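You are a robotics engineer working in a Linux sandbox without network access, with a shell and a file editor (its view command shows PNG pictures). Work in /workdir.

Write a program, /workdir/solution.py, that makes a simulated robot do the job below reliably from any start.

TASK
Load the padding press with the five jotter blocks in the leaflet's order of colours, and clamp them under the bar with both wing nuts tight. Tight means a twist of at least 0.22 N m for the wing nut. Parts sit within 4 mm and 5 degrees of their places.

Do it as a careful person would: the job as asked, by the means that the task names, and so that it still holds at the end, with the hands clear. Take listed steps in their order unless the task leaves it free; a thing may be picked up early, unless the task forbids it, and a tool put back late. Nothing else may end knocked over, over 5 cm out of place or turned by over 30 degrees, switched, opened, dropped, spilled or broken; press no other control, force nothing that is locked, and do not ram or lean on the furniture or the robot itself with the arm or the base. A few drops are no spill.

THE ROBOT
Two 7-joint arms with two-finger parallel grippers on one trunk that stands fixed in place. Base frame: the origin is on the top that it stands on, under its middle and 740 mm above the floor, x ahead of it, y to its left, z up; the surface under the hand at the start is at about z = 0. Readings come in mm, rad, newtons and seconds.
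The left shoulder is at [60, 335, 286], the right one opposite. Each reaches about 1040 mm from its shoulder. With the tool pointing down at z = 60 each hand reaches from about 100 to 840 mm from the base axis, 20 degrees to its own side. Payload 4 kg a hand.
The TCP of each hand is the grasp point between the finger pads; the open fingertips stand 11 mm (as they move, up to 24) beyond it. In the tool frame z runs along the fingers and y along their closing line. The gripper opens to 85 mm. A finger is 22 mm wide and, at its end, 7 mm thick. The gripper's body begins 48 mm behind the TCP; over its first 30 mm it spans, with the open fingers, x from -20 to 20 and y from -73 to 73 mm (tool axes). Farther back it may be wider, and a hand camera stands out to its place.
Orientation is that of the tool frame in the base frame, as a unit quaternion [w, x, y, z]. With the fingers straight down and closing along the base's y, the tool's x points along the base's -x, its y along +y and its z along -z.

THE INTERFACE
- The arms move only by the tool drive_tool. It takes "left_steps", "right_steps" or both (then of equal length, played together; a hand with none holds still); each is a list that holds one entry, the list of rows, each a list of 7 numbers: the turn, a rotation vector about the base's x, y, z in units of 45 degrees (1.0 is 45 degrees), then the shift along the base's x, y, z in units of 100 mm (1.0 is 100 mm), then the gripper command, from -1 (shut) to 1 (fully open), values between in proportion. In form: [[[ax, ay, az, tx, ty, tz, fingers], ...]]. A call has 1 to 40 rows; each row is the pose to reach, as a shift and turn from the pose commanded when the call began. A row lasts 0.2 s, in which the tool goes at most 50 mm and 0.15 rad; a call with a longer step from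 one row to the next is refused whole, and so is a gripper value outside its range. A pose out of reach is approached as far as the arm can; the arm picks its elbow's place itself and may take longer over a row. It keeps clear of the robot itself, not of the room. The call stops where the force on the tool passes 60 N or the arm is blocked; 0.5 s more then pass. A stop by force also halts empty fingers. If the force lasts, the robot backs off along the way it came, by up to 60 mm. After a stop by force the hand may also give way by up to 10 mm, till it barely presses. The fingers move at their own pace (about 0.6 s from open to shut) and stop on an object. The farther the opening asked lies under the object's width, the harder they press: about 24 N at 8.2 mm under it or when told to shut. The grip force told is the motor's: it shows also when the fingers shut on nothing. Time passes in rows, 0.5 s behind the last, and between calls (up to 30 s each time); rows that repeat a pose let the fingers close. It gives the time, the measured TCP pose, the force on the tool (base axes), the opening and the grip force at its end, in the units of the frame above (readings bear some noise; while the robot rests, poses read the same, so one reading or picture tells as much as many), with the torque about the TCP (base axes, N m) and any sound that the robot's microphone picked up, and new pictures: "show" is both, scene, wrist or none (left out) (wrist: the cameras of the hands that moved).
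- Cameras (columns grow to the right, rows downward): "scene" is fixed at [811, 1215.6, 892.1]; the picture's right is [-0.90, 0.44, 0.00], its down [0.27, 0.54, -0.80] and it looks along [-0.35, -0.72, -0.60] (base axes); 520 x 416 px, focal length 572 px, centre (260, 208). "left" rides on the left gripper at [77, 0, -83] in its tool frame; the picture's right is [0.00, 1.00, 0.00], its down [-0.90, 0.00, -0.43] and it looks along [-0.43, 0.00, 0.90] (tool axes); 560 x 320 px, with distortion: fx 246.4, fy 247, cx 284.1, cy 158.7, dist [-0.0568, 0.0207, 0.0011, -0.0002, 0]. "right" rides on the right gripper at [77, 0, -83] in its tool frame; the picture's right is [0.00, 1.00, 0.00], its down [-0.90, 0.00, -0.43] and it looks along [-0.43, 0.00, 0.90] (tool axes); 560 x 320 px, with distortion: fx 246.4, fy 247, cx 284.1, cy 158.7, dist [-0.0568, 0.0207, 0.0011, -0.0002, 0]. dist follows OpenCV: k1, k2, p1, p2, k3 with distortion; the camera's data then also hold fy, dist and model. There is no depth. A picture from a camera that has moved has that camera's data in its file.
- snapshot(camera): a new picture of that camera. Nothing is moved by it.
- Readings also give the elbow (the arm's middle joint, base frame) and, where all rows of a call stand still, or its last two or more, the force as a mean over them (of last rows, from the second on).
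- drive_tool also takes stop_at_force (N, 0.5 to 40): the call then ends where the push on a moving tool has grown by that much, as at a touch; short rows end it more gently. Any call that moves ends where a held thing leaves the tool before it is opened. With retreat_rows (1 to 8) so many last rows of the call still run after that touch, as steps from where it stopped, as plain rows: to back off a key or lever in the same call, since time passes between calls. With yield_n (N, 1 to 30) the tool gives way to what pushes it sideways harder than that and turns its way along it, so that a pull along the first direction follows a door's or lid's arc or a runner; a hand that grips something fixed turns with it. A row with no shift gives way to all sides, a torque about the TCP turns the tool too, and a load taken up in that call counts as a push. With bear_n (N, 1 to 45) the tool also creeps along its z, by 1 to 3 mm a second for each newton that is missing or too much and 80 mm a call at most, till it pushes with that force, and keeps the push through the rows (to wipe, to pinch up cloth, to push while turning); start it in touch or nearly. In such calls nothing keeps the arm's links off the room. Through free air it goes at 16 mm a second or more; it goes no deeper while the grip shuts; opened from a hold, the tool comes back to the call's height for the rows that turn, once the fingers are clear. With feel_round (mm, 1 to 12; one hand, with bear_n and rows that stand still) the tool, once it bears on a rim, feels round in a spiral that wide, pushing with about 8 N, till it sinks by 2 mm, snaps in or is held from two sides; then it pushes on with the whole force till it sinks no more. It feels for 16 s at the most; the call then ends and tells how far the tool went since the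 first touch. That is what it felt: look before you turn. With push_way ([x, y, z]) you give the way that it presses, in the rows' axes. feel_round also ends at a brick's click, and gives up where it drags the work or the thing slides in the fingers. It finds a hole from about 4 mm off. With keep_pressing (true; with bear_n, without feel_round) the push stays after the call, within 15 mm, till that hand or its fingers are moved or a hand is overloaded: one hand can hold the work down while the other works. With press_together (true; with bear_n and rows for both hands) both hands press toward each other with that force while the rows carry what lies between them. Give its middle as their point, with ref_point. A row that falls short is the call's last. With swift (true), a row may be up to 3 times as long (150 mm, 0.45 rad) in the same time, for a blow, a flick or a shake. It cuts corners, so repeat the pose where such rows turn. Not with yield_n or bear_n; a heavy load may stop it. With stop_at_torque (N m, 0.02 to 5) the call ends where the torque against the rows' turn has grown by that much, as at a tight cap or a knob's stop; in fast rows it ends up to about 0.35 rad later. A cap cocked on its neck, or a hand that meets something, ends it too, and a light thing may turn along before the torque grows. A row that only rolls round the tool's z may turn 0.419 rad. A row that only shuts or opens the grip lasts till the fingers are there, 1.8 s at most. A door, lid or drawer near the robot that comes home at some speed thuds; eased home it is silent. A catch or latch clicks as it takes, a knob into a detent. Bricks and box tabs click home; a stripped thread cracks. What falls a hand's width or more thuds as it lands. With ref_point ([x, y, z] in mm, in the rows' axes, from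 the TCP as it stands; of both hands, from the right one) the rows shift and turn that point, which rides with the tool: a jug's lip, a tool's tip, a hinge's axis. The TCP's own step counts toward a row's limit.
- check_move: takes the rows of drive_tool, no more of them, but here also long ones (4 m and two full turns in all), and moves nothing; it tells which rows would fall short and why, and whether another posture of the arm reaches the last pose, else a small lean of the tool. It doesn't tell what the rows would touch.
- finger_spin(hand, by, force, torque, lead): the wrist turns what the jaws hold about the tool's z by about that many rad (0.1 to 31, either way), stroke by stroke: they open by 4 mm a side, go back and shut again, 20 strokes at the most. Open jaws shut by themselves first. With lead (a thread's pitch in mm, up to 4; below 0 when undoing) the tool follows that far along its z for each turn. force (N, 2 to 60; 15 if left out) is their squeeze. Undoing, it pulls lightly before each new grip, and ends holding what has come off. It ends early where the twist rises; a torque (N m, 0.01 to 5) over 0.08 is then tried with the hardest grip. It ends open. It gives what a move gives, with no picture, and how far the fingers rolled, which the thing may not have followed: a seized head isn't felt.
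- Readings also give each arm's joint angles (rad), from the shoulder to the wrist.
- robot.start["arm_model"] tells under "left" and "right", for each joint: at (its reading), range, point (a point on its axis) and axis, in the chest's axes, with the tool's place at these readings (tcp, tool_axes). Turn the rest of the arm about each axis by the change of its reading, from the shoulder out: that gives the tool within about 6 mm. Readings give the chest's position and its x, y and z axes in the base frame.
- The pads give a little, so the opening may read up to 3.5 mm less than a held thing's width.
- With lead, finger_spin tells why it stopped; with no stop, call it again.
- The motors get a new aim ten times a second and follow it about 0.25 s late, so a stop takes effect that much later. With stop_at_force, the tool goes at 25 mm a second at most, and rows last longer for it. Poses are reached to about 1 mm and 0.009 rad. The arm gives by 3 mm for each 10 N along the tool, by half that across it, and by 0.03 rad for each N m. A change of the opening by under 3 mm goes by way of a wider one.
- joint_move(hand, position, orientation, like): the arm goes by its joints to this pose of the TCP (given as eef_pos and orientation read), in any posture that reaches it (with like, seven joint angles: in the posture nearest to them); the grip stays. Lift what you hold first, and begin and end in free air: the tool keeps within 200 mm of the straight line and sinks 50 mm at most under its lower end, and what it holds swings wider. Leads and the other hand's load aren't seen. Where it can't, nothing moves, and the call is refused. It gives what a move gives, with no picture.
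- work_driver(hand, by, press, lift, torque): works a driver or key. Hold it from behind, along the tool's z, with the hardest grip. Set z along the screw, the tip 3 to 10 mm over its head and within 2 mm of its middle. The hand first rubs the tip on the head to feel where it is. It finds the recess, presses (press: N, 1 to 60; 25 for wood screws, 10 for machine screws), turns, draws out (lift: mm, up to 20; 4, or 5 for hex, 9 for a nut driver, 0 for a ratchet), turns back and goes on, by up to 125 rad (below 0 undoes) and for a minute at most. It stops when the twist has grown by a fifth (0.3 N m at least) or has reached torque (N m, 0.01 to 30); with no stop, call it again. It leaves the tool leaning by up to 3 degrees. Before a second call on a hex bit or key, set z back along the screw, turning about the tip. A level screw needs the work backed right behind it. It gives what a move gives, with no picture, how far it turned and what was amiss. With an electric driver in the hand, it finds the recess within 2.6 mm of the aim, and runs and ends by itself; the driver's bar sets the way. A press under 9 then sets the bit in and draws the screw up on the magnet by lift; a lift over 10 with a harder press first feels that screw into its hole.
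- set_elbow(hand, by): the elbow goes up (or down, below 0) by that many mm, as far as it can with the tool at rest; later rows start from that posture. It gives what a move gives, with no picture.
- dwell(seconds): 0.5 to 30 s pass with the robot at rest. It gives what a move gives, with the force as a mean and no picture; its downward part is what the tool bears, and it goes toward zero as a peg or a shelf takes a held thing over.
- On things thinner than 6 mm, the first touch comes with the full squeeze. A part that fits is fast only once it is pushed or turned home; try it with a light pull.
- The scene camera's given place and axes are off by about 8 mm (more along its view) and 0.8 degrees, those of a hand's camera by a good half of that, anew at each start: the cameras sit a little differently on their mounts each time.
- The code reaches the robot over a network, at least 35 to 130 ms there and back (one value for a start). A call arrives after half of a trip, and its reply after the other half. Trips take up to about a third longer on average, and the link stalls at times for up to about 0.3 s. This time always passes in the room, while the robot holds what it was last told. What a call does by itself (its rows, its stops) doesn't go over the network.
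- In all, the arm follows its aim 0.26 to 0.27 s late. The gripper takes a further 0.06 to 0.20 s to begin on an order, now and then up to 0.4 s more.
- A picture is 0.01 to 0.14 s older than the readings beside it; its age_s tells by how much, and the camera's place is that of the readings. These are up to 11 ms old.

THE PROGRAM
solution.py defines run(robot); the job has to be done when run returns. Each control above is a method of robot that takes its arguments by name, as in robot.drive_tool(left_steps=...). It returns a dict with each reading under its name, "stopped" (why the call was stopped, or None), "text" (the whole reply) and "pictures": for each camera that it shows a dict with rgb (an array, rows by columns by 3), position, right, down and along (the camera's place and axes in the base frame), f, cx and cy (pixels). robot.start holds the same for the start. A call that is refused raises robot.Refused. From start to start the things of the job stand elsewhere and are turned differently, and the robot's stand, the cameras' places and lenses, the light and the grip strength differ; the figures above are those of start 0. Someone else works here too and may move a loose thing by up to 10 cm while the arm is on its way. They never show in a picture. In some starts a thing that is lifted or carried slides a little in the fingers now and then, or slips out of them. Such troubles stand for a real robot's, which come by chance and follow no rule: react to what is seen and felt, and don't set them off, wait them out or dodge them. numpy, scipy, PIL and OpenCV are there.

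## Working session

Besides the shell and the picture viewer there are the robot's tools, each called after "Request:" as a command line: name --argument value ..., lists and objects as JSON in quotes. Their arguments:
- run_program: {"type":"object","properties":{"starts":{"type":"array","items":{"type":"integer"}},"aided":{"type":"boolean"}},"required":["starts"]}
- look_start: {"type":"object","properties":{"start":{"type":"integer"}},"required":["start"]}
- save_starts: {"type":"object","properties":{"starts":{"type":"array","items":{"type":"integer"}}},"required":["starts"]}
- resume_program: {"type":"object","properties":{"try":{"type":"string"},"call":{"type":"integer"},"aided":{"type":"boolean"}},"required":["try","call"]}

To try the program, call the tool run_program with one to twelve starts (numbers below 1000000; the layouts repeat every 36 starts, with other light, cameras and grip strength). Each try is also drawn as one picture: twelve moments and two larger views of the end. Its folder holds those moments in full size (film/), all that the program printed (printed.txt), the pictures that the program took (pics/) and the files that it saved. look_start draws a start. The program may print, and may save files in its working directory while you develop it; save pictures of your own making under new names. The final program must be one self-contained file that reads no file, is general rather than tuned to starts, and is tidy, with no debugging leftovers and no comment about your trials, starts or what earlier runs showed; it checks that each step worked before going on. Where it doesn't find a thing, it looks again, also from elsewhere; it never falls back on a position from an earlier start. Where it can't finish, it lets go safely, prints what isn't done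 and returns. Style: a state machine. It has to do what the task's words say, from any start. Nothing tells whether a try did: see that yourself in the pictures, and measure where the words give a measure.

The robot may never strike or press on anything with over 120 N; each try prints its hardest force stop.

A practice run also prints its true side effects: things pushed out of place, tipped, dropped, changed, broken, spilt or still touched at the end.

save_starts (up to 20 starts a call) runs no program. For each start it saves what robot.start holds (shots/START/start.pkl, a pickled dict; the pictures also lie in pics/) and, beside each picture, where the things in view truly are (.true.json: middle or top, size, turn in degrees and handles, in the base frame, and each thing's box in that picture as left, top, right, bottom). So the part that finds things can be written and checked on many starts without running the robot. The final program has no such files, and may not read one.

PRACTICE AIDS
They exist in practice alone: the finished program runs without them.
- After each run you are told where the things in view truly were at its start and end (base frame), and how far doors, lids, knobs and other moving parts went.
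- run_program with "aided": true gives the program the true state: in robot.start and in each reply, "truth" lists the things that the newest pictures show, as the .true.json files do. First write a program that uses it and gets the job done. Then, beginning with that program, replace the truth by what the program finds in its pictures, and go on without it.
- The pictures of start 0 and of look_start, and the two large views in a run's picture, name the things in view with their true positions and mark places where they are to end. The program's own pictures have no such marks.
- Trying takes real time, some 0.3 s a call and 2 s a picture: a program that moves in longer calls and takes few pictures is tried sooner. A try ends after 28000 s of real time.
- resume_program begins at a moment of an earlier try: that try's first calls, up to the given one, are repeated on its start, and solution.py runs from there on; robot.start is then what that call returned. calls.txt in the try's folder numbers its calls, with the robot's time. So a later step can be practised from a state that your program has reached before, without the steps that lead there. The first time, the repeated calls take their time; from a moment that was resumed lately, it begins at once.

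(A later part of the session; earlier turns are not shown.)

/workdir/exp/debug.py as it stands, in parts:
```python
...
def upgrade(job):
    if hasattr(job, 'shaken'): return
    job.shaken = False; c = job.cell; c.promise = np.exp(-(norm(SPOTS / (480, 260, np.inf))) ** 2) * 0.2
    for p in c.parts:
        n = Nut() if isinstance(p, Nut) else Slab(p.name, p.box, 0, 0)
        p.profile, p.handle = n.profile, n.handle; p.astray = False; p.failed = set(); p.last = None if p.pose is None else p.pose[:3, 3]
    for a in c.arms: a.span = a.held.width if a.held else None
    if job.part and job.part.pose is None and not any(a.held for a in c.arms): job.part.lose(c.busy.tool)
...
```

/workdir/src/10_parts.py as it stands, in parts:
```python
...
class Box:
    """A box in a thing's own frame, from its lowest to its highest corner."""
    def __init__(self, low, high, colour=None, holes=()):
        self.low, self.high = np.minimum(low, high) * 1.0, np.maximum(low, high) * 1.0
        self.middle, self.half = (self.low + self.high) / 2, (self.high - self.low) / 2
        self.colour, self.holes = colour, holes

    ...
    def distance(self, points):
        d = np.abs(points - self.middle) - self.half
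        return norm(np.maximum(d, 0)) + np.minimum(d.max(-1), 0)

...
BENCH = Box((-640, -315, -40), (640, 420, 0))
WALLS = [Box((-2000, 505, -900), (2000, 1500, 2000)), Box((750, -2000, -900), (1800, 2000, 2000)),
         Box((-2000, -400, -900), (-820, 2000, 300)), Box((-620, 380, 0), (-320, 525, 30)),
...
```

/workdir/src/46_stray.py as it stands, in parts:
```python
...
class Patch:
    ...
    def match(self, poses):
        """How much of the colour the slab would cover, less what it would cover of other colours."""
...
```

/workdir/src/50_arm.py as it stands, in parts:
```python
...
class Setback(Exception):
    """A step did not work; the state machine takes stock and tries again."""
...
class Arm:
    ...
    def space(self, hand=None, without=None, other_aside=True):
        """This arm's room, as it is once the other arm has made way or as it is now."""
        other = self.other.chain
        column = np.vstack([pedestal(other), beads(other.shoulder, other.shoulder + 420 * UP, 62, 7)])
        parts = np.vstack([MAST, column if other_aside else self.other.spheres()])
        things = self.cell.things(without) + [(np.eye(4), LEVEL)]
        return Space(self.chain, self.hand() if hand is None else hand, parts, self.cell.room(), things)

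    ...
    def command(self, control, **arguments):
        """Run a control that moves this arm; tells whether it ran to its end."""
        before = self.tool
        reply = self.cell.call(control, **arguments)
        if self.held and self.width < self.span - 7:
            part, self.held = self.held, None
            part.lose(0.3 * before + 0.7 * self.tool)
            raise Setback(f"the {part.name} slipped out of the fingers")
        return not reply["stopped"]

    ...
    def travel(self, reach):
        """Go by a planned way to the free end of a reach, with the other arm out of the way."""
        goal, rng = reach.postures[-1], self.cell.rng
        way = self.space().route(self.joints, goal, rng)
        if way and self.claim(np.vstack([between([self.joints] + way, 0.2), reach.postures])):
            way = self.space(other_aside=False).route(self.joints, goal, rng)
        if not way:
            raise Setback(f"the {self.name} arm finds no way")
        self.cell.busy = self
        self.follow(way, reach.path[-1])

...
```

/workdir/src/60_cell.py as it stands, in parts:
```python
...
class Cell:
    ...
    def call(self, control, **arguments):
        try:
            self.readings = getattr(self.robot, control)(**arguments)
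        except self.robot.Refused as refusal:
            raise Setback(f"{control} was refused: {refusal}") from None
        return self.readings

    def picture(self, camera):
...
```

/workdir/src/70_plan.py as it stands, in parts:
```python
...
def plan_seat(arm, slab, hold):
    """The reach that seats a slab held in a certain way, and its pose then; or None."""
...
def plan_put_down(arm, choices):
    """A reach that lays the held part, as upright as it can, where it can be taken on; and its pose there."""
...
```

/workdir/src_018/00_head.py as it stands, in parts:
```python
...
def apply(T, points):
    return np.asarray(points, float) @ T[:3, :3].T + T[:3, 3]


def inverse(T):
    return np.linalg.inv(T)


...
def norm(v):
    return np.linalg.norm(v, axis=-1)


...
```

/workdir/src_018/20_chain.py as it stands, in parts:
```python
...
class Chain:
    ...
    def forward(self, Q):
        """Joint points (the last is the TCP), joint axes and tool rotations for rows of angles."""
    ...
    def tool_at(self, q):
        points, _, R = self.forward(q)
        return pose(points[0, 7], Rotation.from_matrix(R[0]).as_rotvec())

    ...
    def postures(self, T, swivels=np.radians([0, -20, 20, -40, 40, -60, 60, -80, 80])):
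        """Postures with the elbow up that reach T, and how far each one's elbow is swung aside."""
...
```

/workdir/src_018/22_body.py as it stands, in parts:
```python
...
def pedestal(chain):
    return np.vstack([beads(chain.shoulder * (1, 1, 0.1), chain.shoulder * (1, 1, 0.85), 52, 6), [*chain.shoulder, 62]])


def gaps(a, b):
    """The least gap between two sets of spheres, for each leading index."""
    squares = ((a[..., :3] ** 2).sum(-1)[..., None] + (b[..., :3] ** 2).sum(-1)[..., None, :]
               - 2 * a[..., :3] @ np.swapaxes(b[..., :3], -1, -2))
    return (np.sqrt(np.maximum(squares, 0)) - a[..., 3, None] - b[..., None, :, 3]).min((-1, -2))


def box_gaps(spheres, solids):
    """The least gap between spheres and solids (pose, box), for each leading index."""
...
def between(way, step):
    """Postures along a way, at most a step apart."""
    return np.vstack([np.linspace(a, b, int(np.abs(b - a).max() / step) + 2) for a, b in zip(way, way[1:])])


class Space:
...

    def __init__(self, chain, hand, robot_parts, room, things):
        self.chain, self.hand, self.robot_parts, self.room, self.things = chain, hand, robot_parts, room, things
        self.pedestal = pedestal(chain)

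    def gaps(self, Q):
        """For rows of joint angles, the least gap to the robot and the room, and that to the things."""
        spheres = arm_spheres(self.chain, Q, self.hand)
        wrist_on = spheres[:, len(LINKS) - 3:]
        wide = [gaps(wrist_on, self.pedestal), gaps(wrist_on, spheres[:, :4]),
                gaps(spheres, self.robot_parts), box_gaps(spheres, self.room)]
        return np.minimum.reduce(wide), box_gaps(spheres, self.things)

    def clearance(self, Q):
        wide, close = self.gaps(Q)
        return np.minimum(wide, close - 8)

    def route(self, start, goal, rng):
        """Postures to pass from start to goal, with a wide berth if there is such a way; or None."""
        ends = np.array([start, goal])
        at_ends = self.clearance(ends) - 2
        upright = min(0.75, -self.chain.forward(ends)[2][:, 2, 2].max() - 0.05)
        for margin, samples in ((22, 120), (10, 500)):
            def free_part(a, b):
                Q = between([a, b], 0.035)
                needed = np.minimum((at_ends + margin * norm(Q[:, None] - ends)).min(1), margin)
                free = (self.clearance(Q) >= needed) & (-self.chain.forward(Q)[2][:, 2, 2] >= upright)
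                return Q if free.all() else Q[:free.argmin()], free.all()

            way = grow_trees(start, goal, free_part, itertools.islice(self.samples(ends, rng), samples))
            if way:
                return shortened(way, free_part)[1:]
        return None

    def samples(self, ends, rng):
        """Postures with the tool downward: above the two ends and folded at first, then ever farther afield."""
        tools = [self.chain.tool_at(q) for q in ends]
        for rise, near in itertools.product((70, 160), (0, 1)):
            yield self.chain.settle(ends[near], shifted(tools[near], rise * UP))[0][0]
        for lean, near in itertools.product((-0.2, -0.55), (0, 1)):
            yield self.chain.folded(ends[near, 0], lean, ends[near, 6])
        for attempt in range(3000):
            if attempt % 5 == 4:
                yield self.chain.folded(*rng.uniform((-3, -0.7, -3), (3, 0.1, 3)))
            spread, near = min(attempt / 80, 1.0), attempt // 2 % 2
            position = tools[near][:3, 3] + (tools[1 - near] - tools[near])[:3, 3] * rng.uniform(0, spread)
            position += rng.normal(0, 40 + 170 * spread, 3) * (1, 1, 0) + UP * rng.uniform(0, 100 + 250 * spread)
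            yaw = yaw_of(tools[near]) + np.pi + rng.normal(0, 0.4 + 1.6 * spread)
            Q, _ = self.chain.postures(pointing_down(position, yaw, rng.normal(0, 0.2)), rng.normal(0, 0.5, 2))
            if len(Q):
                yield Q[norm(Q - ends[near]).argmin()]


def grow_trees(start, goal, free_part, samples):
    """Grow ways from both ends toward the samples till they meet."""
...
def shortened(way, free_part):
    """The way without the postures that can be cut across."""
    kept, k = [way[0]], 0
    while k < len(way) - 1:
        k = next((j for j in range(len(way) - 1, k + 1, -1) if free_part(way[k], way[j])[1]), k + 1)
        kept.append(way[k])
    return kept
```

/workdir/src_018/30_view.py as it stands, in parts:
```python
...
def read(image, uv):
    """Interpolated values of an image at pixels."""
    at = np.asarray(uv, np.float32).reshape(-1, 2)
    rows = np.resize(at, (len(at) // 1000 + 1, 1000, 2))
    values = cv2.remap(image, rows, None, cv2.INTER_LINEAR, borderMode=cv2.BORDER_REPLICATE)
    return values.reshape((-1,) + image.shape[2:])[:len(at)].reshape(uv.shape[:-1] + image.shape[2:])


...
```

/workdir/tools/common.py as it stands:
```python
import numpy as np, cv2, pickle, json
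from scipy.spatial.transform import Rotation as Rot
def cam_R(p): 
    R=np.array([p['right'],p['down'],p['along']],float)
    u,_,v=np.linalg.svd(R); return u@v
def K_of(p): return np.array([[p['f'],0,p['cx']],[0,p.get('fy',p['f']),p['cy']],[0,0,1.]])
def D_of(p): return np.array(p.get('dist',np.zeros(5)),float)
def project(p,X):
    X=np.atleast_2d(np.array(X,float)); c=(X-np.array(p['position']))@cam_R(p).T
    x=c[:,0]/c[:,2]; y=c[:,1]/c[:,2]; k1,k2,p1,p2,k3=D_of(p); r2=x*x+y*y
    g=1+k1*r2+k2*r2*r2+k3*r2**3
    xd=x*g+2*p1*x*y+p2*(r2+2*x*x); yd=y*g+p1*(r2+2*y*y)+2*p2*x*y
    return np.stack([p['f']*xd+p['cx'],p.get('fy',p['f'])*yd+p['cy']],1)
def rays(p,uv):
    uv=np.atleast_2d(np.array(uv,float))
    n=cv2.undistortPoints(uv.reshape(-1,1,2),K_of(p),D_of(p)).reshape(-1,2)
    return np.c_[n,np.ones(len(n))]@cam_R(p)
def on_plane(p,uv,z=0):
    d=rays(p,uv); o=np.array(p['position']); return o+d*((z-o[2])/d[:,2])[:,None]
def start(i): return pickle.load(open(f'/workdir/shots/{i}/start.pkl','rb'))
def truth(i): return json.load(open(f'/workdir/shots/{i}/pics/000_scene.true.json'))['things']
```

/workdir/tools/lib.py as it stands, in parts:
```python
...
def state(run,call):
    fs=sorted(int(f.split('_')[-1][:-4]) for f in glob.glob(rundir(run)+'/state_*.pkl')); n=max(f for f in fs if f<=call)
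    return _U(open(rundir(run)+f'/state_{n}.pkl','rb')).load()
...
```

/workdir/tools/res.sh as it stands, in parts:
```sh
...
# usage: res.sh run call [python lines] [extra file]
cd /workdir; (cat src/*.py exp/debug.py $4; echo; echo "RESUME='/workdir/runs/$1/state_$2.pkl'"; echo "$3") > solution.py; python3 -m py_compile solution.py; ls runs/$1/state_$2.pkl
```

```bash
cd /workdir; grep -E "^(INJECT|TRUTH wing|found|plan|SETBACK|put down|engage|located)" runs/022_start20/log.txt | cut -c1-130 | head -100
```

```text
INJECT wing nut [19.5 -113.9 152.1 | 15.9 3.8 -84.0]
SETBACK let go on purpose
TRUTH wing nut [178.0, -229.0, 11.0] in press [328.98 -46.25  11.  ] yaw 154.0 tilt 0
TRUTH wing nut [125.0, 73.0, 8.0] in press [ 27.1  -99.96   8.  ] yaw -32.0 tilt 122
located [129.1 81.2 13.7 | 117.9 -30.6 -24.8] 0.53 False [0.31 0.53 0.53]
located [129.1 81.4 12.4 | 118.9 -28.5 -25.8] 0.47 True [0.26 0.29 0.47]
found [128.2 81.9 13.0 | 117.5 -32.6 -18.4] True
plan wing nut right 0 0 -1.5707963267948966 -0.7 2.111848394913139 0 6.6 55.0
put down at [9.5 150.3 8.8 | 59.9 59.9 74.8]
TRUTH wing nut [24.0, 153.0, 9.0] in press [ -52.66 -201.15    9.  ] yaw 84.0 tilt 90
located [13.4 153.9 9.9 | 61.3 73.6 54.8] 0.65 False [0.32 0.4  0.65]
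located [13.5 154.4 8.8 | 61.4 73.6 52.9] 0.57 True [0.23 0.29 0.57]
found [13.5 154.3 9.0 | 71.6 65.5 65.5] True
plan wing nut right -0.3 0 1.5707963267948966 -0.7 1.5707963267948966 0 2.3 55.0
put down at [340.1 147.2 1.3 | 0.0 13.5 179.5]
SETBACK joint_move was refused: it found no way there; nothing moved
put down at [340.1 147.2 1.3 | 0.0 13.5 179.5]
SETBACK joint_move was refused: it found no way there; nothing moved
put down at [340.1 147.2 1.3 | 0.0 13.5 179.5]
SETBACK joint_move was refused: it found no way there; nothing moved
put down at [340.1 147.2 1.3 | 0.0 13.5 179.5]
SETBACK joint_move was refused: it found no way there; nothing moved
put down at [340.1 147.2 1.3 | 0.0 13.5 179.5]
SETBACK joint_move was refused: it found no way there; nothing moved
put down at [340.1 147.2 1.3 | 0.0 13.5 179.5]
SETBACK joint_move was refused: it found no way there; nothing moved
put down at [340.1 147.2 1.3 | 0.0 13.5 179.5]
SETBACK joint_move was refused: it found no way there; nothing moved
put down at [340.1 147.2 1.3 | 0.0 13.5 179.5]
SETBACK joint_move was refused: it found no way there; nothing moved
put down at [340.1 147.2 1.3 | 0.0 13.5 179.5]
SETBACK joint_move was refused: it found no way there; nothing moved
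put down at [340.1 147.2 1.3 | 0.0 13.5 179.5]
SETBACK joint_move was refused: it found no way there; nothing moved
put down at [340.1 147.2 1.3 | 0.0 13.5 179.5]
SETBACK joint_move was refused: it found no way there; nothing moved
put down at [340.1 147.2 1.3 | 0.0 13.5 179.5]
```

```bash
cd /workdir; grep -A45 -m1 "^found" runs/022_start20/log.txt | grep -v "^known\|^TRUTH" | cut -c1-150; grep -h -c "refused" runs/01[78]_*/log.txt | tr '\n' ' '; cat src/20_chain.py | sed -n 1,86p
```

```text
found [128.2 81.9 13.0 | 117.5 -32.6 -18.4] True
== take_stock  call 208  t 419 wing nut
== plan_fetch  call 208  t 419 wing nut
plan wing nut right 0 0 -1.5707963267948966 -0.7 2.111848394913139 0 6.6 55.0
== approach  call 208  t 419 wing nut
  #209 425.4 drive r [ 102.2 -254.4  405.6] F [0.7 0.5 0.3] M [-0.02 -0.03 -0.02] w 55.5   
  #210 428.1 joint l [313.5 184.  289.3] F [ 0.2 -0.6 -0.1] M [-0.01  0.01  0.01] w 85.1 off 0.07  
  #211 430.5 joint l [277.9 387.1 448.9] F [0.1 0.1 0. ] M [ 0.01 -0.02 -0.01] w 85.1 off 0.01  
  #212 437.8 joint r [120.9  70.1 179.8] F [ 0.4 -0.2 -0.3] M [-0.04  0.03 -0.02] w 55.5 off 0.03  
== pick  call 212  t 438 wing nut
  #213 439.6 drive r [122.   70.1  58.1] F [ 0.5  0.3 -0.3] M [-0.02 -0.02  0.03] w 55.5   
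  #214 440.5 drive r [121.1  69.9  53.5] F [-1.1 -0.4 -0.9] M [0.03 0.01 0.  ] w 55.5   
  #215 442.9 drive r [120.3  70.3  22.1] F [ 0.  -0.7  0.3] M [0.   0.   0.03] w 55.5   
  #216 444.1 drive r [120.3  70.3  23.5] F [-0.1 -0.5  2.6] M [ 0.   -0.01  0.  ] w 40.9   
  #217 446.6 drive r [120.7  71.3 180.4] F [ 0.1  0.3 -0.1] M [0.   0.02 0.  ] w 40.9   
== put_down  call 217  t 447 wing nut
put down at [9.5 150.3 8.8 | 59.9 59.9 74.8]
  #218 461.1 joint r [ 232.7 -223.6  444.6] F [-0.1  0.1 -0.4] M [ 0.    0.01 -0.03] w 40.9 off 0.01  
  #219 466.8 joint r [-82.9 -84.  320.4] F [-1.   0.9 -1.3] M [0.   0.03 0.02] w 40.9 off 0.06  
  #220 475.1 joint r [-227.6 -169.5  370.3] F [-0.1  0.2  0.1] M [-0.02 -0.01  0.01] w 40.9 off 0.10  
  #221 483.5 joint r [-311.1 -326.1  418.4] F [ 0.7 -0.3  0.1] M [ 0.01 -0.01  0.02] w 40.9 off 0.04  
  #222 489.3 joint r [-283.4  -41.6  199.9] F [0.4 0.2 0.7] M [0.04 0.03 0.  ] w 40.9 off 0.03  
  #223 495.1 joint r [-39.1 151.  113.9] F [ 0.4  0.3 -0.6] M [-0.01 -0.01 -0.03] w 40.9 off 0.07  
  #224 496.5 drive r [ 14.2 149.7  59.1] F [ 0.4 -0.3 -0.9] M [ 0.02 -0.05  0.05] w 40.9   
  #225 499.6 drive r [ 13.6 151.1  27.5] F [0.1 0.6 0.2] M [-0.02  0.04 -0.01] w 40.9  stopped in row 12 (right hand): the force on the tool changed b
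  #226 500.9 drive r [ 12.5 151.   27.1] F [-0.7 -0.4  0.2] M [0.   0.04 0.  ] w 40.9  stopped in row 3 (right hand): the force on the tool changed by
  #227 502.1 drive r [ 13.5 151.2  27. ] F [ 0.3 -0.1  0.4] M [-0.01  0.   -0.02] w 40.9  stopped in row 3 (right hand): the force on the tool changed
  #228 503.4 drive r [ 13.5 151.2  27. ] F [-0.3  0.2 -0.1] M [-0.02 -0.01 -0.03] w 55.3   
  #229 505.4 drive r [-38.5 150.1 114.7] F [ 0.6 -0.5 -0.1] M [ 0.02  0.02 -0.01] w 55.3   
== take_stock  call 229  t 505 wing nut
== search  call 229  t 505 wing nut
  #230 picture 3
  #231 511.9 joint r [-236.3  -24.8  270.8] F [ 1.4 -0.5  0.3] M [ 0.02 -0.02 -0.01] w 55.3 off 0.07  
  #232 514.0 joint r [-224.2 -259.   451.1] F [ 0.3  0.9 -0.3] M [ 0.   -0.02  0.01] w 55.3 off 0.02  
  #233 516.6 joint r [ -45.7 -177.4  441.6] F [0.5 0.2 0.1] M [-0.01 -0.02 -0.03] w 55.3 off 0.06  
  #234 519.1 joint r [  69.3 -244.5  405.6] F [ 0.5  0.8 -0.3] M [ 0.02  0.02 -0.02] w 55.3 off 0.00  
  #235 521.2 joint r [ 56.  -39.  419.5] F [-0.8  0.2 -0.9] M [ 0.02 -0.01  0.  ] w 55.3 off 0.03  
  #236 523.4 joint r [ 43.  163.6 333.8] F [ 0.2  0.2 -0.1] M [0.   0.   0.02] w 55.3 off 0.08  
  #237 525.5 joint r [ 43.7 163.7 174.1] F [-0.3 -0.1  0.8] M [ 0.    0.01 -0.02] w 55.3 off 0.08  
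  #238 picture 4
located [13.4 153.9 9.9 | 61.3 73.6 54.8] 0.65 False [0.32 0.4  0.65]
  #239 530.9 joint r [  98.9 -108.6  448.6] F [-0.1 -0.4 -0.3] M [0.02 0.04 0.01] w 55.3 off 0.01  
  #240 540.7 joint r [ 40.8 149.4 139.3] F [0.7 0.3 0.5] M [-0.01 -0.01  0.02] w 55.3 off 0.02  
  #241 picture 5
0 0 0 1 0 0 0 0 0 0 0 0 1 0 0 0 
# ---------------------------------------------------------------- arm kinematics

class Chain:
    """Forward and inverse kinematics of one arm, from the robot's own arm model."""

    def __init__(self, model, chest):
        self.limits = np.array(model["range"], float)
        self.points = np.array(model["point"] + [model["tcp"]], float) + chest
        self.axes = unit(np.array(model["axis"] + model["tool_axes"], float))
        for j in range(6, -1, -1):
            R = spins(self.axes[j], np.array([-model["at"][j]]))[0]
            self.points[j + 1:] = (self.points[j + 1:] - self.points[j]) @ R.T + self.points[j]
            self.axes[j + 1:] = self.axes[j + 1:] @ R.T
        self.tool = self.axes[7:].T
        self.signs = np.sign(self.axes[:7, 1] + self.axes[:7, 2])
        self.shoulder = np.r_[self.points[0, :2], self.points[1, 2]]
        self.upper, self.fore, self.hand = np.diff(self.points[[1, 3, 5, 7], 2])

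    def forward(self, Q):
        """Joint points (the last is the TCP), joint axes and tool rotations for rows of angles."""
        Q = np.atleast_2d(Q)
        R = np.tile(np.eye(3), (len(Q), 1, 1))
        points, axes = [np.tile(self.points[0], (len(Q), 1))], []
        for j in range(7):
            axes.append(R @ self.axes[j])
            R = R @ spins(self.axes[j], Q[:, j])
            points.append(points[-1] + R @ (self.points[j + 1] - self.points[j]))
        return np.stack(points, 1), np.stack(axes, 1), R @ self.tool

    def tool_at(self, q):
        points, _, R = self.forward(q)
        return pose(points[0, 7], Rotation.from_matrix(R[0]).as_rotvec())

    def settle(self, Q, T, rounds=5):
        """The postures nearest to Q that put the tool at T, and which of them do."""
        Q = np.atleast_2d(Q).copy()
        for _ in range(rounds):
            points, axes, R = self.forward(Q)
            turn = Rotation.from_matrix(T[:3, :3] @ R.transpose(0, 2, 1)).as_rotvec()
            error = np.c_[(T[:3, 3] - points[:, 7]) / 300, turn]
            J = np.concatenate([np.cross(axes, points[:, 7:] - points[:, :7]) / 300, axes], 2)
            damped = J.transpose(0, 2, 1) @ J + 1e-4 * np.eye(6)
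            Q += np.clip((J @ np.linalg.solve(damped, error[..., None]))[..., 0], -0.4, 0.4)
        return Q, (norm(error) < 0.003) & (self.slack(Q) > 0.04)

    def folded(self, turn, lean, roll):
        """A posture with the tool downward and near the shoulder; the farther back the lean, the nearer."""
        bend = 1.4 - 0.9 * lean
        return np.r_[turn, np.array([lean, 0, bend, 0, np.pi - lean - bend]) * self.signs[1:6], roll]

    def slack(self, Q):
        """How far the joint nearest to its end is from it."""
        return np.minimum(Q - self.limits[:, 0], self.limits[:, 1] - Q).min(-1)

    def postures(self, T, swivels=np.radians([0, -20, 20, -40, 40, -60, 60, -80, 80])):
        """Postures with the elbow up that reach T, and how far each one's elbow is swung aside."""
        reach = T[:3, 3] - self.hand * T[:3, 2] - self.shoulder
        d = norm(reach)
        cos_elbow = (d * d - self.upper ** 2 - self.fore ** 2) / (2 * self.upper * self.fore)
        if not np.cos(self.limits[3, 1]) < cos_elbow < 0.97:
            return np.zeros((0, 7)), np.zeros(0)
        along = reach / d
        side = unit(np.cross(UP, along))
        a = (d * d + self.upper ** 2 - self.fore ** 2) / (2 * d)
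        out = np.outer(np.cos(swivels), np.cross(along, side)) + np.outer(np.sin(swivels), side)
        z = (a * along + np.sqrt(self.upper ** 2 - a * a) * out) / self.upper
        y = np.cross(out, along)
        upper = np.stack([np.cross(y, z), y, z], 2)
        elbow = np.full(len(z), np.arccos(cos_elbow))
        wrist = (upper @ spins(np.eye(3)[1], elbow)).transpose(0, 2, 1) @ T[:3, :3] @ self.tool.T
        Q = [np.c_[self.ball_joint(upper, s), elbow, self.ball_joint(wrist, 1)] for s in (1, -1)]
        Q, swing = np.vstack(Q) * self.signs, np.abs(np.tile(swivels, 2))
        keep = (np.abs(Q[:, 2]) < 2.2) & (self.slack(Q) > -0.1)
        if not keep.any():
            return Q[keep], swing[keep]
        Q, good = self.settle(Q[keep], T)
        return Q[good], swing[keep][good]

    @staticmethod
    def ball_joint(R, sign):
        """The z-y-z angles of rotations, with a middle angle of the given sign."""
        first = np.arctan2(sign * R[:, 1, 2], sign * R[:, 0, 2])
        last = np.arctan2(sign * R[:, 2, 1], -sign * R[:, 2, 0])
        return np.c_[first, sign * np.arccos(np.clip(R[:, 2, 2], -1, 1)), last]
```

```bash
cd /workdir; export OMP_NUM_THREADS=1 OPENBLAS_NUM_THREADS=1; grep -A14 "^plan wing nut right -0.3" runs/022_start20/log.txt | cut -c1-150; grep -h -B3 -A5 "refused" runs/01[78]_*/log.txt | cut -c1-140; cat > /tmp/a.py <<'EOF'
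import sys; sys.path.insert(0,'/workdir/tools')
from lib import *
job,st=state('022_start20',256); print(st); c=job.cell; arm=[a for a in c.arms if a.held][0]
reach,spot=plan_put_down(arm,job.choices); way=arm.space().route(arm.joints,reach.postures[-1],c.rng)
print(arm.joints, arm.chain.limits.T)
for q in way: print(q, arm.chain.tool_at(q)[:3,2:].T, arm.space().gaps(q))
for q in np.linspace(arm.joints,way[0],6): print(q, arm.chain.tool_at(q)[:3,3], arm.space().gaps(q))
EOF
python3 /tmp/a.py
```

```text
plan wing nut right -0.3 0 1.5707963267948966 -0.7 1.5707963267948966 0 2.3 55.0
== approach  call 241  t 541 wing nut
  #242 547.3 drive r [ 40.8 149.4 139.4] F [ 0.2 -0.1 -0.3] M [-0.01  0.02 -0.06] w 55.3   
  #243 548.6 joint r [ 31.4 152.8 180.1] F [ 0.1 -0.1 -0.4] M [0.01 0.   0.01] w 55.3 off 0.02  
== pick  call 243  t 549 wing nut
  #244 550.2 drive r [ 30.2 150.6  60.7] F [1.2 0.5 0. ] M [ 0.   -0.02 -0.01] w 55.3   
  #245 551.0 drive r [ 31.3 153.   55.5] F [ 0.3  0.1 -1. ] M [-0.01 -0.01 -0.01] w 55.3   
  #246 553.5 drive r [ 30.3 154.3  25.2] F [0.1 0.1 0.4] M [ 0.   -0.04  0.  ] w 55.3   
  #247 555.2 drive r [ 30.4 154.3  25.2] F [ 0.7  0.6 -0.4] M [-0.05  0.02  0.01] w 40.2   
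  #248 557.5 drive r [ 31.8 153.7 180. ] F [-0.6  0.4 -0.4] M [-0.02  0.01  0.03] w 40.2   
== put_down  call 248  t 558 wing nut
put down at [340.1 147.2 1.3 | 0.0 13.5 179.5]
  #249 564.5 joint r [137.2 155.6 215.8] F [ 0.6 -0.1 -0.8] M [ 0.    0.   -0.03] w 40.2 off 0.03  
SETBACK joint_move was refused: it found no way there; nothing moved
== back_off  call 250  t 564 wing nut
plan wing nut left 0 0 0 1 2.1 32.0
== approach  call 303  t 606 wing nut
  #304 611.6 drive l [ 247.  -388.8  236.7] F [ 0.  -0.2 -1. ] M [0.01 0.   0.03] w 32.0   
SETBACK joint_move was refused: it found no way there; nothing moved
== back_off  call 305  t 612 wing nut
== take_stock  call 305  t 612 wing nut
== plan_fetch  call 305  t 612 wing nut
plan wing nut right 0.75 0 0.35 0 4.5 32.0
== approach  call 305  t 612 wing nut
--
  #262 578.0 joint r [ 369.2 -664.7  409.6] F [-0.4  0.2 -0.5] M [ 0.02 -0.02  0.  ] w 32.4 off 0.01  
  #263 580.9 joint r [ 612.6 -370.9  341.6] F [-0.2  0.3  0.2] M [-0.01  0.03 -0.03] w 32.4 off 0.02  
  #264 583.5 joint r [553.5  64.7 248.9] F [-0.2  0.8 -1.1] M [0.   0.01 0.  ] w 32.4 off 0.03  
SETBACK joint_move was refused: it found no way there; nothing moved
== back_off  call 265  t 584 wing nut
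== take_stock  call 265  t 584 wing nut
== plan_fetch  call 265  t 584 wing nut
plan wing nut left 0.9 0 0 0 6.9 32.0
== approach  call 265  t 584 wing nut
put_down
[ 0.71  0.53 -0.26  1.94 -1.06  0.89 -2.42] [[-3.05 -2.2  -3.05  0.03 -3.05 -2.04 -3.05]
 [ 3.05  2.2   3.05  2.53  3.05  2.04  3.05]]
[ 0.07  0.77 -0.44  2.33 -1.98  0.81 -3.1 ] [[  0.     0.9   -0.43]
 [340.03  66.13 157.88]] (array([127.07]), array([62.04]))
[ 0.13  0.99 -0.36  2.31 -2.07  0.9  -2.87] [[  0.     0.9   -0.43]
 [340.03  66.13  87.88]] (array([104.01]), array([25.29]))
[ 0.71  0.53 -0.26  1.94 -1.06  0.89 -2.42] [137.12 155.75 216.01] (array([102.98]), array([79.12]))
[ 0.58  0.58 -0.3   2.02 -1.25  0.87 -2.55] [169.47 153.29 210.16] (array([117.44]), array([64.22]))
[ 0.46  0.63 -0.34  2.09 -1.43  0.86 -2.69] [209.68 145.55 202.94] (array([149.]), array([52.33]))
[ 0.33  0.67 -0.37  2.17 -1.61  0.84 -2.83] [254.55 129.46 192.41] (array([159.24]), array([45.78]))
[ 0.2   0.72 -0.41  2.25 -1.8   0.82 -2.96] [299.67 103.08 177.45] (array([143.41]), array([45.71]))
[ 0.07  0.77 -0.44  2.33 -1.98  0.81 -3.1 ] [340.03  66.13 157.88] (array([127.07]), array([62.04]))
```

```bash
cd /workdir; export OMP_NUM_THREADS=1 OPENBLAS_NUM_THREADS=1; cat > tools/t_carry.py <<'EOF'
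import sys,re; sys.path.insert(0,'/workdir/tools')
from lib import *
for d in sorted(glob.glob('/workdir/runs/'+sys.argv[1])):
    run=d.split('/')[-1]; P=state(run,9999)[0].cell.press; st=''; n=0; off=[]; hi=[]
    for l in open(d+'/log.txt'):
        if l.startswith('=='): st=l.split()[1]
        m=re.match(r'  #(\d+) \S+ joint . \[([^]]*)\]',l)
        if m and st in('seat_slab','start_nut','put_down'):
            p=np.array(m.group(2).split(),float); q=apply(inverse(P),p*(1,1,0)); n+=1; hi.append(p[2])
            if BENCH.distance(q)>0: off.append((int(m.group(1)),*q[:2].round(),p[2].round()))
    print(run,'base in press',apply(inverse(P),(0,0,0))[:2].round(),n,'max z %.0f'%max(hi or [0]),off)
EOF
python3 tools/t_carry.py '01[78]_*' | sed 's/np.float64//g' | cut -c1-250
```

```text
017_start0 base in press [350. -76.] 17 max z 449 []
017_start1 base in press [-150. -175.] 18 max z 448 []
017_start2 base in press [-248. -277.] 24 max z 449 []
017_start3 base in press [  -2. -225.] 25 max z 448 [(159, (169.0), (-327.0), (448.0))]
018_start10 base in press [ 249. -276.] 24 max z 292 []
018_start11 base in press [350. -76.] 21 max z 448 []
018_start20 base in press [ 100. -225.] 21 max z 448 []
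018_start21 base in press [-200. -225.] 25 max z 448 []
018_start24 base in press [ 151. -274.] 22 max z 451 [(146, (-484.0), (-393.0), (446.0))]
018_start25 base in press [300.  76.] 28 max z 455 []
018_start4 base in press [-49. 125.] 32 max z 449 []
018_start5 base in press [350. -75.] 8 max z 292 []
018_start6 base in press [-50. 125.] 38 max z 451 []
018_start7 base in press [250. -76.] 24 max z 446 []
018_start8 base in press [   1. -225.] 23 max z 333 []
018_start9 base in press [-199. -226.] 14 max z 449 []
```

View /workdir/start0/pics/000_scene.png

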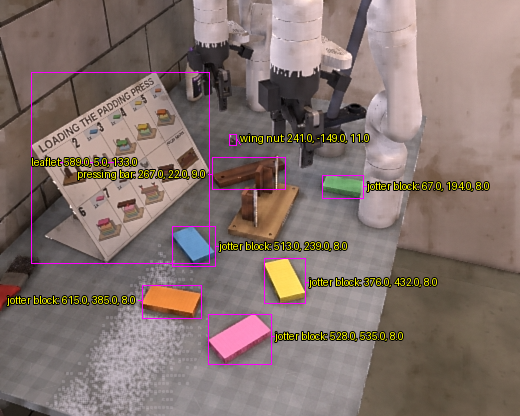

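```bash
cd /workdir; python3 - <<'EOF'
def sub(path, old, new, count=1):
    s = open(path).read()
    assert s.count(old) >= 1, (path, old)
    open(path, 'w').write(s.replace(old, new, count))
B = 'src/22_body.py'
sub(B, '''    def __init__(self, chain, hand, robot_parts, room, things):
        self.chain, self.hand, self.robot_parts, self.room, self.things = chain, hand, robot_parts, room, things
        self.pedestal = pedestal(chain)
''', '''    def __init__(self, chain, hand, robot_parts, room, things):
        self.chain, self.hand, self.robot_parts, self.room, self.things = chain, hand, robot_parts, room, things
        self.pedestal = pedestal(chain)
''')
sub(B, '''                gaps(spheres, self.robot_parts), box_gaps(spheres, self.room)]
''', '''                gaps(spheres, self.robot_parts), box_gaps(spheres, self.room)]
        wide += [100 * norm(np.atleast_2d(Q) - q) for q in self.chain.refused]
''')
s = open(B).read()
a, b = s.index('    def route(self'), s.index('    def samples(self')
s = s[:a] + '''    def route(self, start, goal, rng, zone=None):
        """Postures to pass from start to goal, if possible with a wide berth and the tool in a zone; or None."""
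        ends = np.array([start, goal])
        at_ends = self.clearance(ends) - 2
        upright = min(0.75, -self.chain.forward(ends)[2][:, 2, 2].max() - 0.05)
        slack = min(0.04, self.chain.slack(ends).min() - 0.005)
        for margin, samples, bounded in [(20, 150, True)] * bool(zone) + [(22, 120, False), (10, 500, False)]:
            def free_part(a, b):
                Q = between([a, b], 0.035)
                points, _, turns = self.chain.forward(np.vstack([ends, Q]))
                needed = np.minimum((at_ends + margin * norm(Q[:, None] - ends)).min(1), margin)
                free = (self.clearance(Q) >= needed) & (-turns[2:, 2, 2] >= upright) & (self.chain.slack(Q) > slack)
                if bounded:
                    outside = zone[1].distance(apply(inverse(zone[0]), points[:, 7]))
                    free &= outside[2:] < max(*outside[:2], 0) + 10
                return Q if free.all() else Q[:free.argmin()], free.all()

            way = grow_trees(start, goal, free_part, itertools.islice(self.samples(ends, rng), samples))
            if way:
                return shortened(way, free_part)[1:]
        return None

''' + s[b:]
open(B, 'w').write(s)
sub('src/20_chain.py', '''        self.upper, self.fore''', '''        self.refused = []    # postures that the robot would not go to
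        self.upper, self.fore''')
sub('src/10_parts.py', "WALLS = [", "CARRY_ZONE = Box((-600, -250, 0), (600, 400, 310))\nWALLS = [")
A = 'src/50_arm.py'
sub(A, '''        goal, rng = reach.postures[-1], self.cell.rng
        way = self.space().route(self.joints, goal, rng)
''', '''        goal, rng, zone = reach.postures[-1], self.cell.rng, self.held and (self.cell.press, CARRY_ZONE)
        way = self.space().route(self.joints, goal, rng, zone)
''')
sub(A, "way = self.space(other_aside=False).route(self.joints, goal, rng)", "way = self.space(other_aside=False).route(self.joints, goal, rng, zone)")
sub(A, '''        reply = self.cell.call(control, **arguments)
''', '''        try:
            reply = self.cell.call(control, **arguments)
        except self.cell.robot.Refused as refusal:
            self.chain.refused += [np.array(arguments["like"])] if "like" in arguments else []
            raise Setback(f"a move was refused: {refusal}") from None
''')
sub('src/60_cell.py', '''        try:
            self.readings = getattr(self.robot, control)(**arguments)
        except self.robot.Refused as refusal:
            raise Setback(f"{control} was refused: {refusal}") from None
''', '''        self.readings = getattr(self.robot, control)(**arguments)
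''')
sub('exp/debug.py', "    if hasattr(job, 'shaken'): return\n", "    for a in job.cell.arms: a.chain.__dict__.setdefault('refused', [])\n    if hasattr(job, 'shaken'): return\n")
EOF
sed -i 's/^    return _U(open(rundir(run)+f.\/state_{n}.pkl.,.rb.)).load()/    out=_U(open(rundir(run)+f"\/state_{n}.pkl","rb")).load()\n    for a in out[0].cell.arms: a.chain.__dict__.setdefault("refused",[])\n    return out/' tools/lib.py
cat > tools/t_route.py <<'EOF'
import sys,re; sys.path.insert(0,'/workdir/tools')
from lib import *
rows=[]
for d in sorted(glob.glob('/workdir/runs/018_*'))[::2]:
    run=d.split('/')[-1]
    for n in re.findall(r'== seat_slab  call (\d+)',open(d+'/log.txt').read()):
        job,_=state(run,int(n)); c=job.cell; arm=job.plan.reach.arm; plan=plan_seat(arm,job.part,arm.hold)
        if not plan: continue
        r=[]
        for zone in (None,(c.press,CARRY_ZONE)):
            t=time.process_time(); way=arm.space().route(arm.joints,plan[1].postures[-1],np.random.default_rng(0),zone); t=time.process_time()-t
            P=arm.chain.forward(between([arm.joints]+way,.1))[0][:,7]; r+=[t,P[:,2].max(),norm(np.diff(P,axis=0)).sum(),len(way)]
        rows.append(r)
R=np.array(rows); print(len(R),R.mean(0),(R[:,1]>330).sum(),(R[:,5]>330).sum(),R[:,4].max())
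EOF
export OMP_NUM_THREADS=1 OPENBLAS_NUM_THREADS=1; timeout 500 python3 tools/t_route.py
```

```text
38 [  0.66 264.27 492.18   2.24   1.8  248.64 458.62   2.11] 6 2 32.996127343
```

```bash
cd /workdir && ls && wc -l src/*.py && cat tools/build.sh tools/res.sh
```

```text
__pycache__
exp
old
pics
runs
shots
solution.py
src
src_018
start0
tools
view
   102 src/00_head.py
    85 src/10_parts.py
    87 src/20_chain.py
   154 src/22_body.py
   155 src/30_view.py
    81 src/35_fit.py
    96 src/40_find.py
    31 src/42_slab.py
    75 src/44_nut.py
   168 src/46_stray.py
   204 src/50_arm.py
   318 src/60_cell.py
   137 src/70_plan.py
   482 src/80_job.py
  2175 total
#!/bin/bash
# usage: build.sh [experiment file]
cd /workdir; cat src/*.py $1 > solution.py; python3 -m py_compile solution.py && wc -l solution.py
#!/bin/bash
# usage: res.sh run call [python lines] [extra file]
cd /workdir; (cat src/*.py exp/debug.py $4; echo; echo "RESUME='/workdir/runs/$1/state_$2.pkl'"; echo "$3") > solution.py; python3 -m py_compile solution.py; ls runs/$1/state_$2.pkl
```

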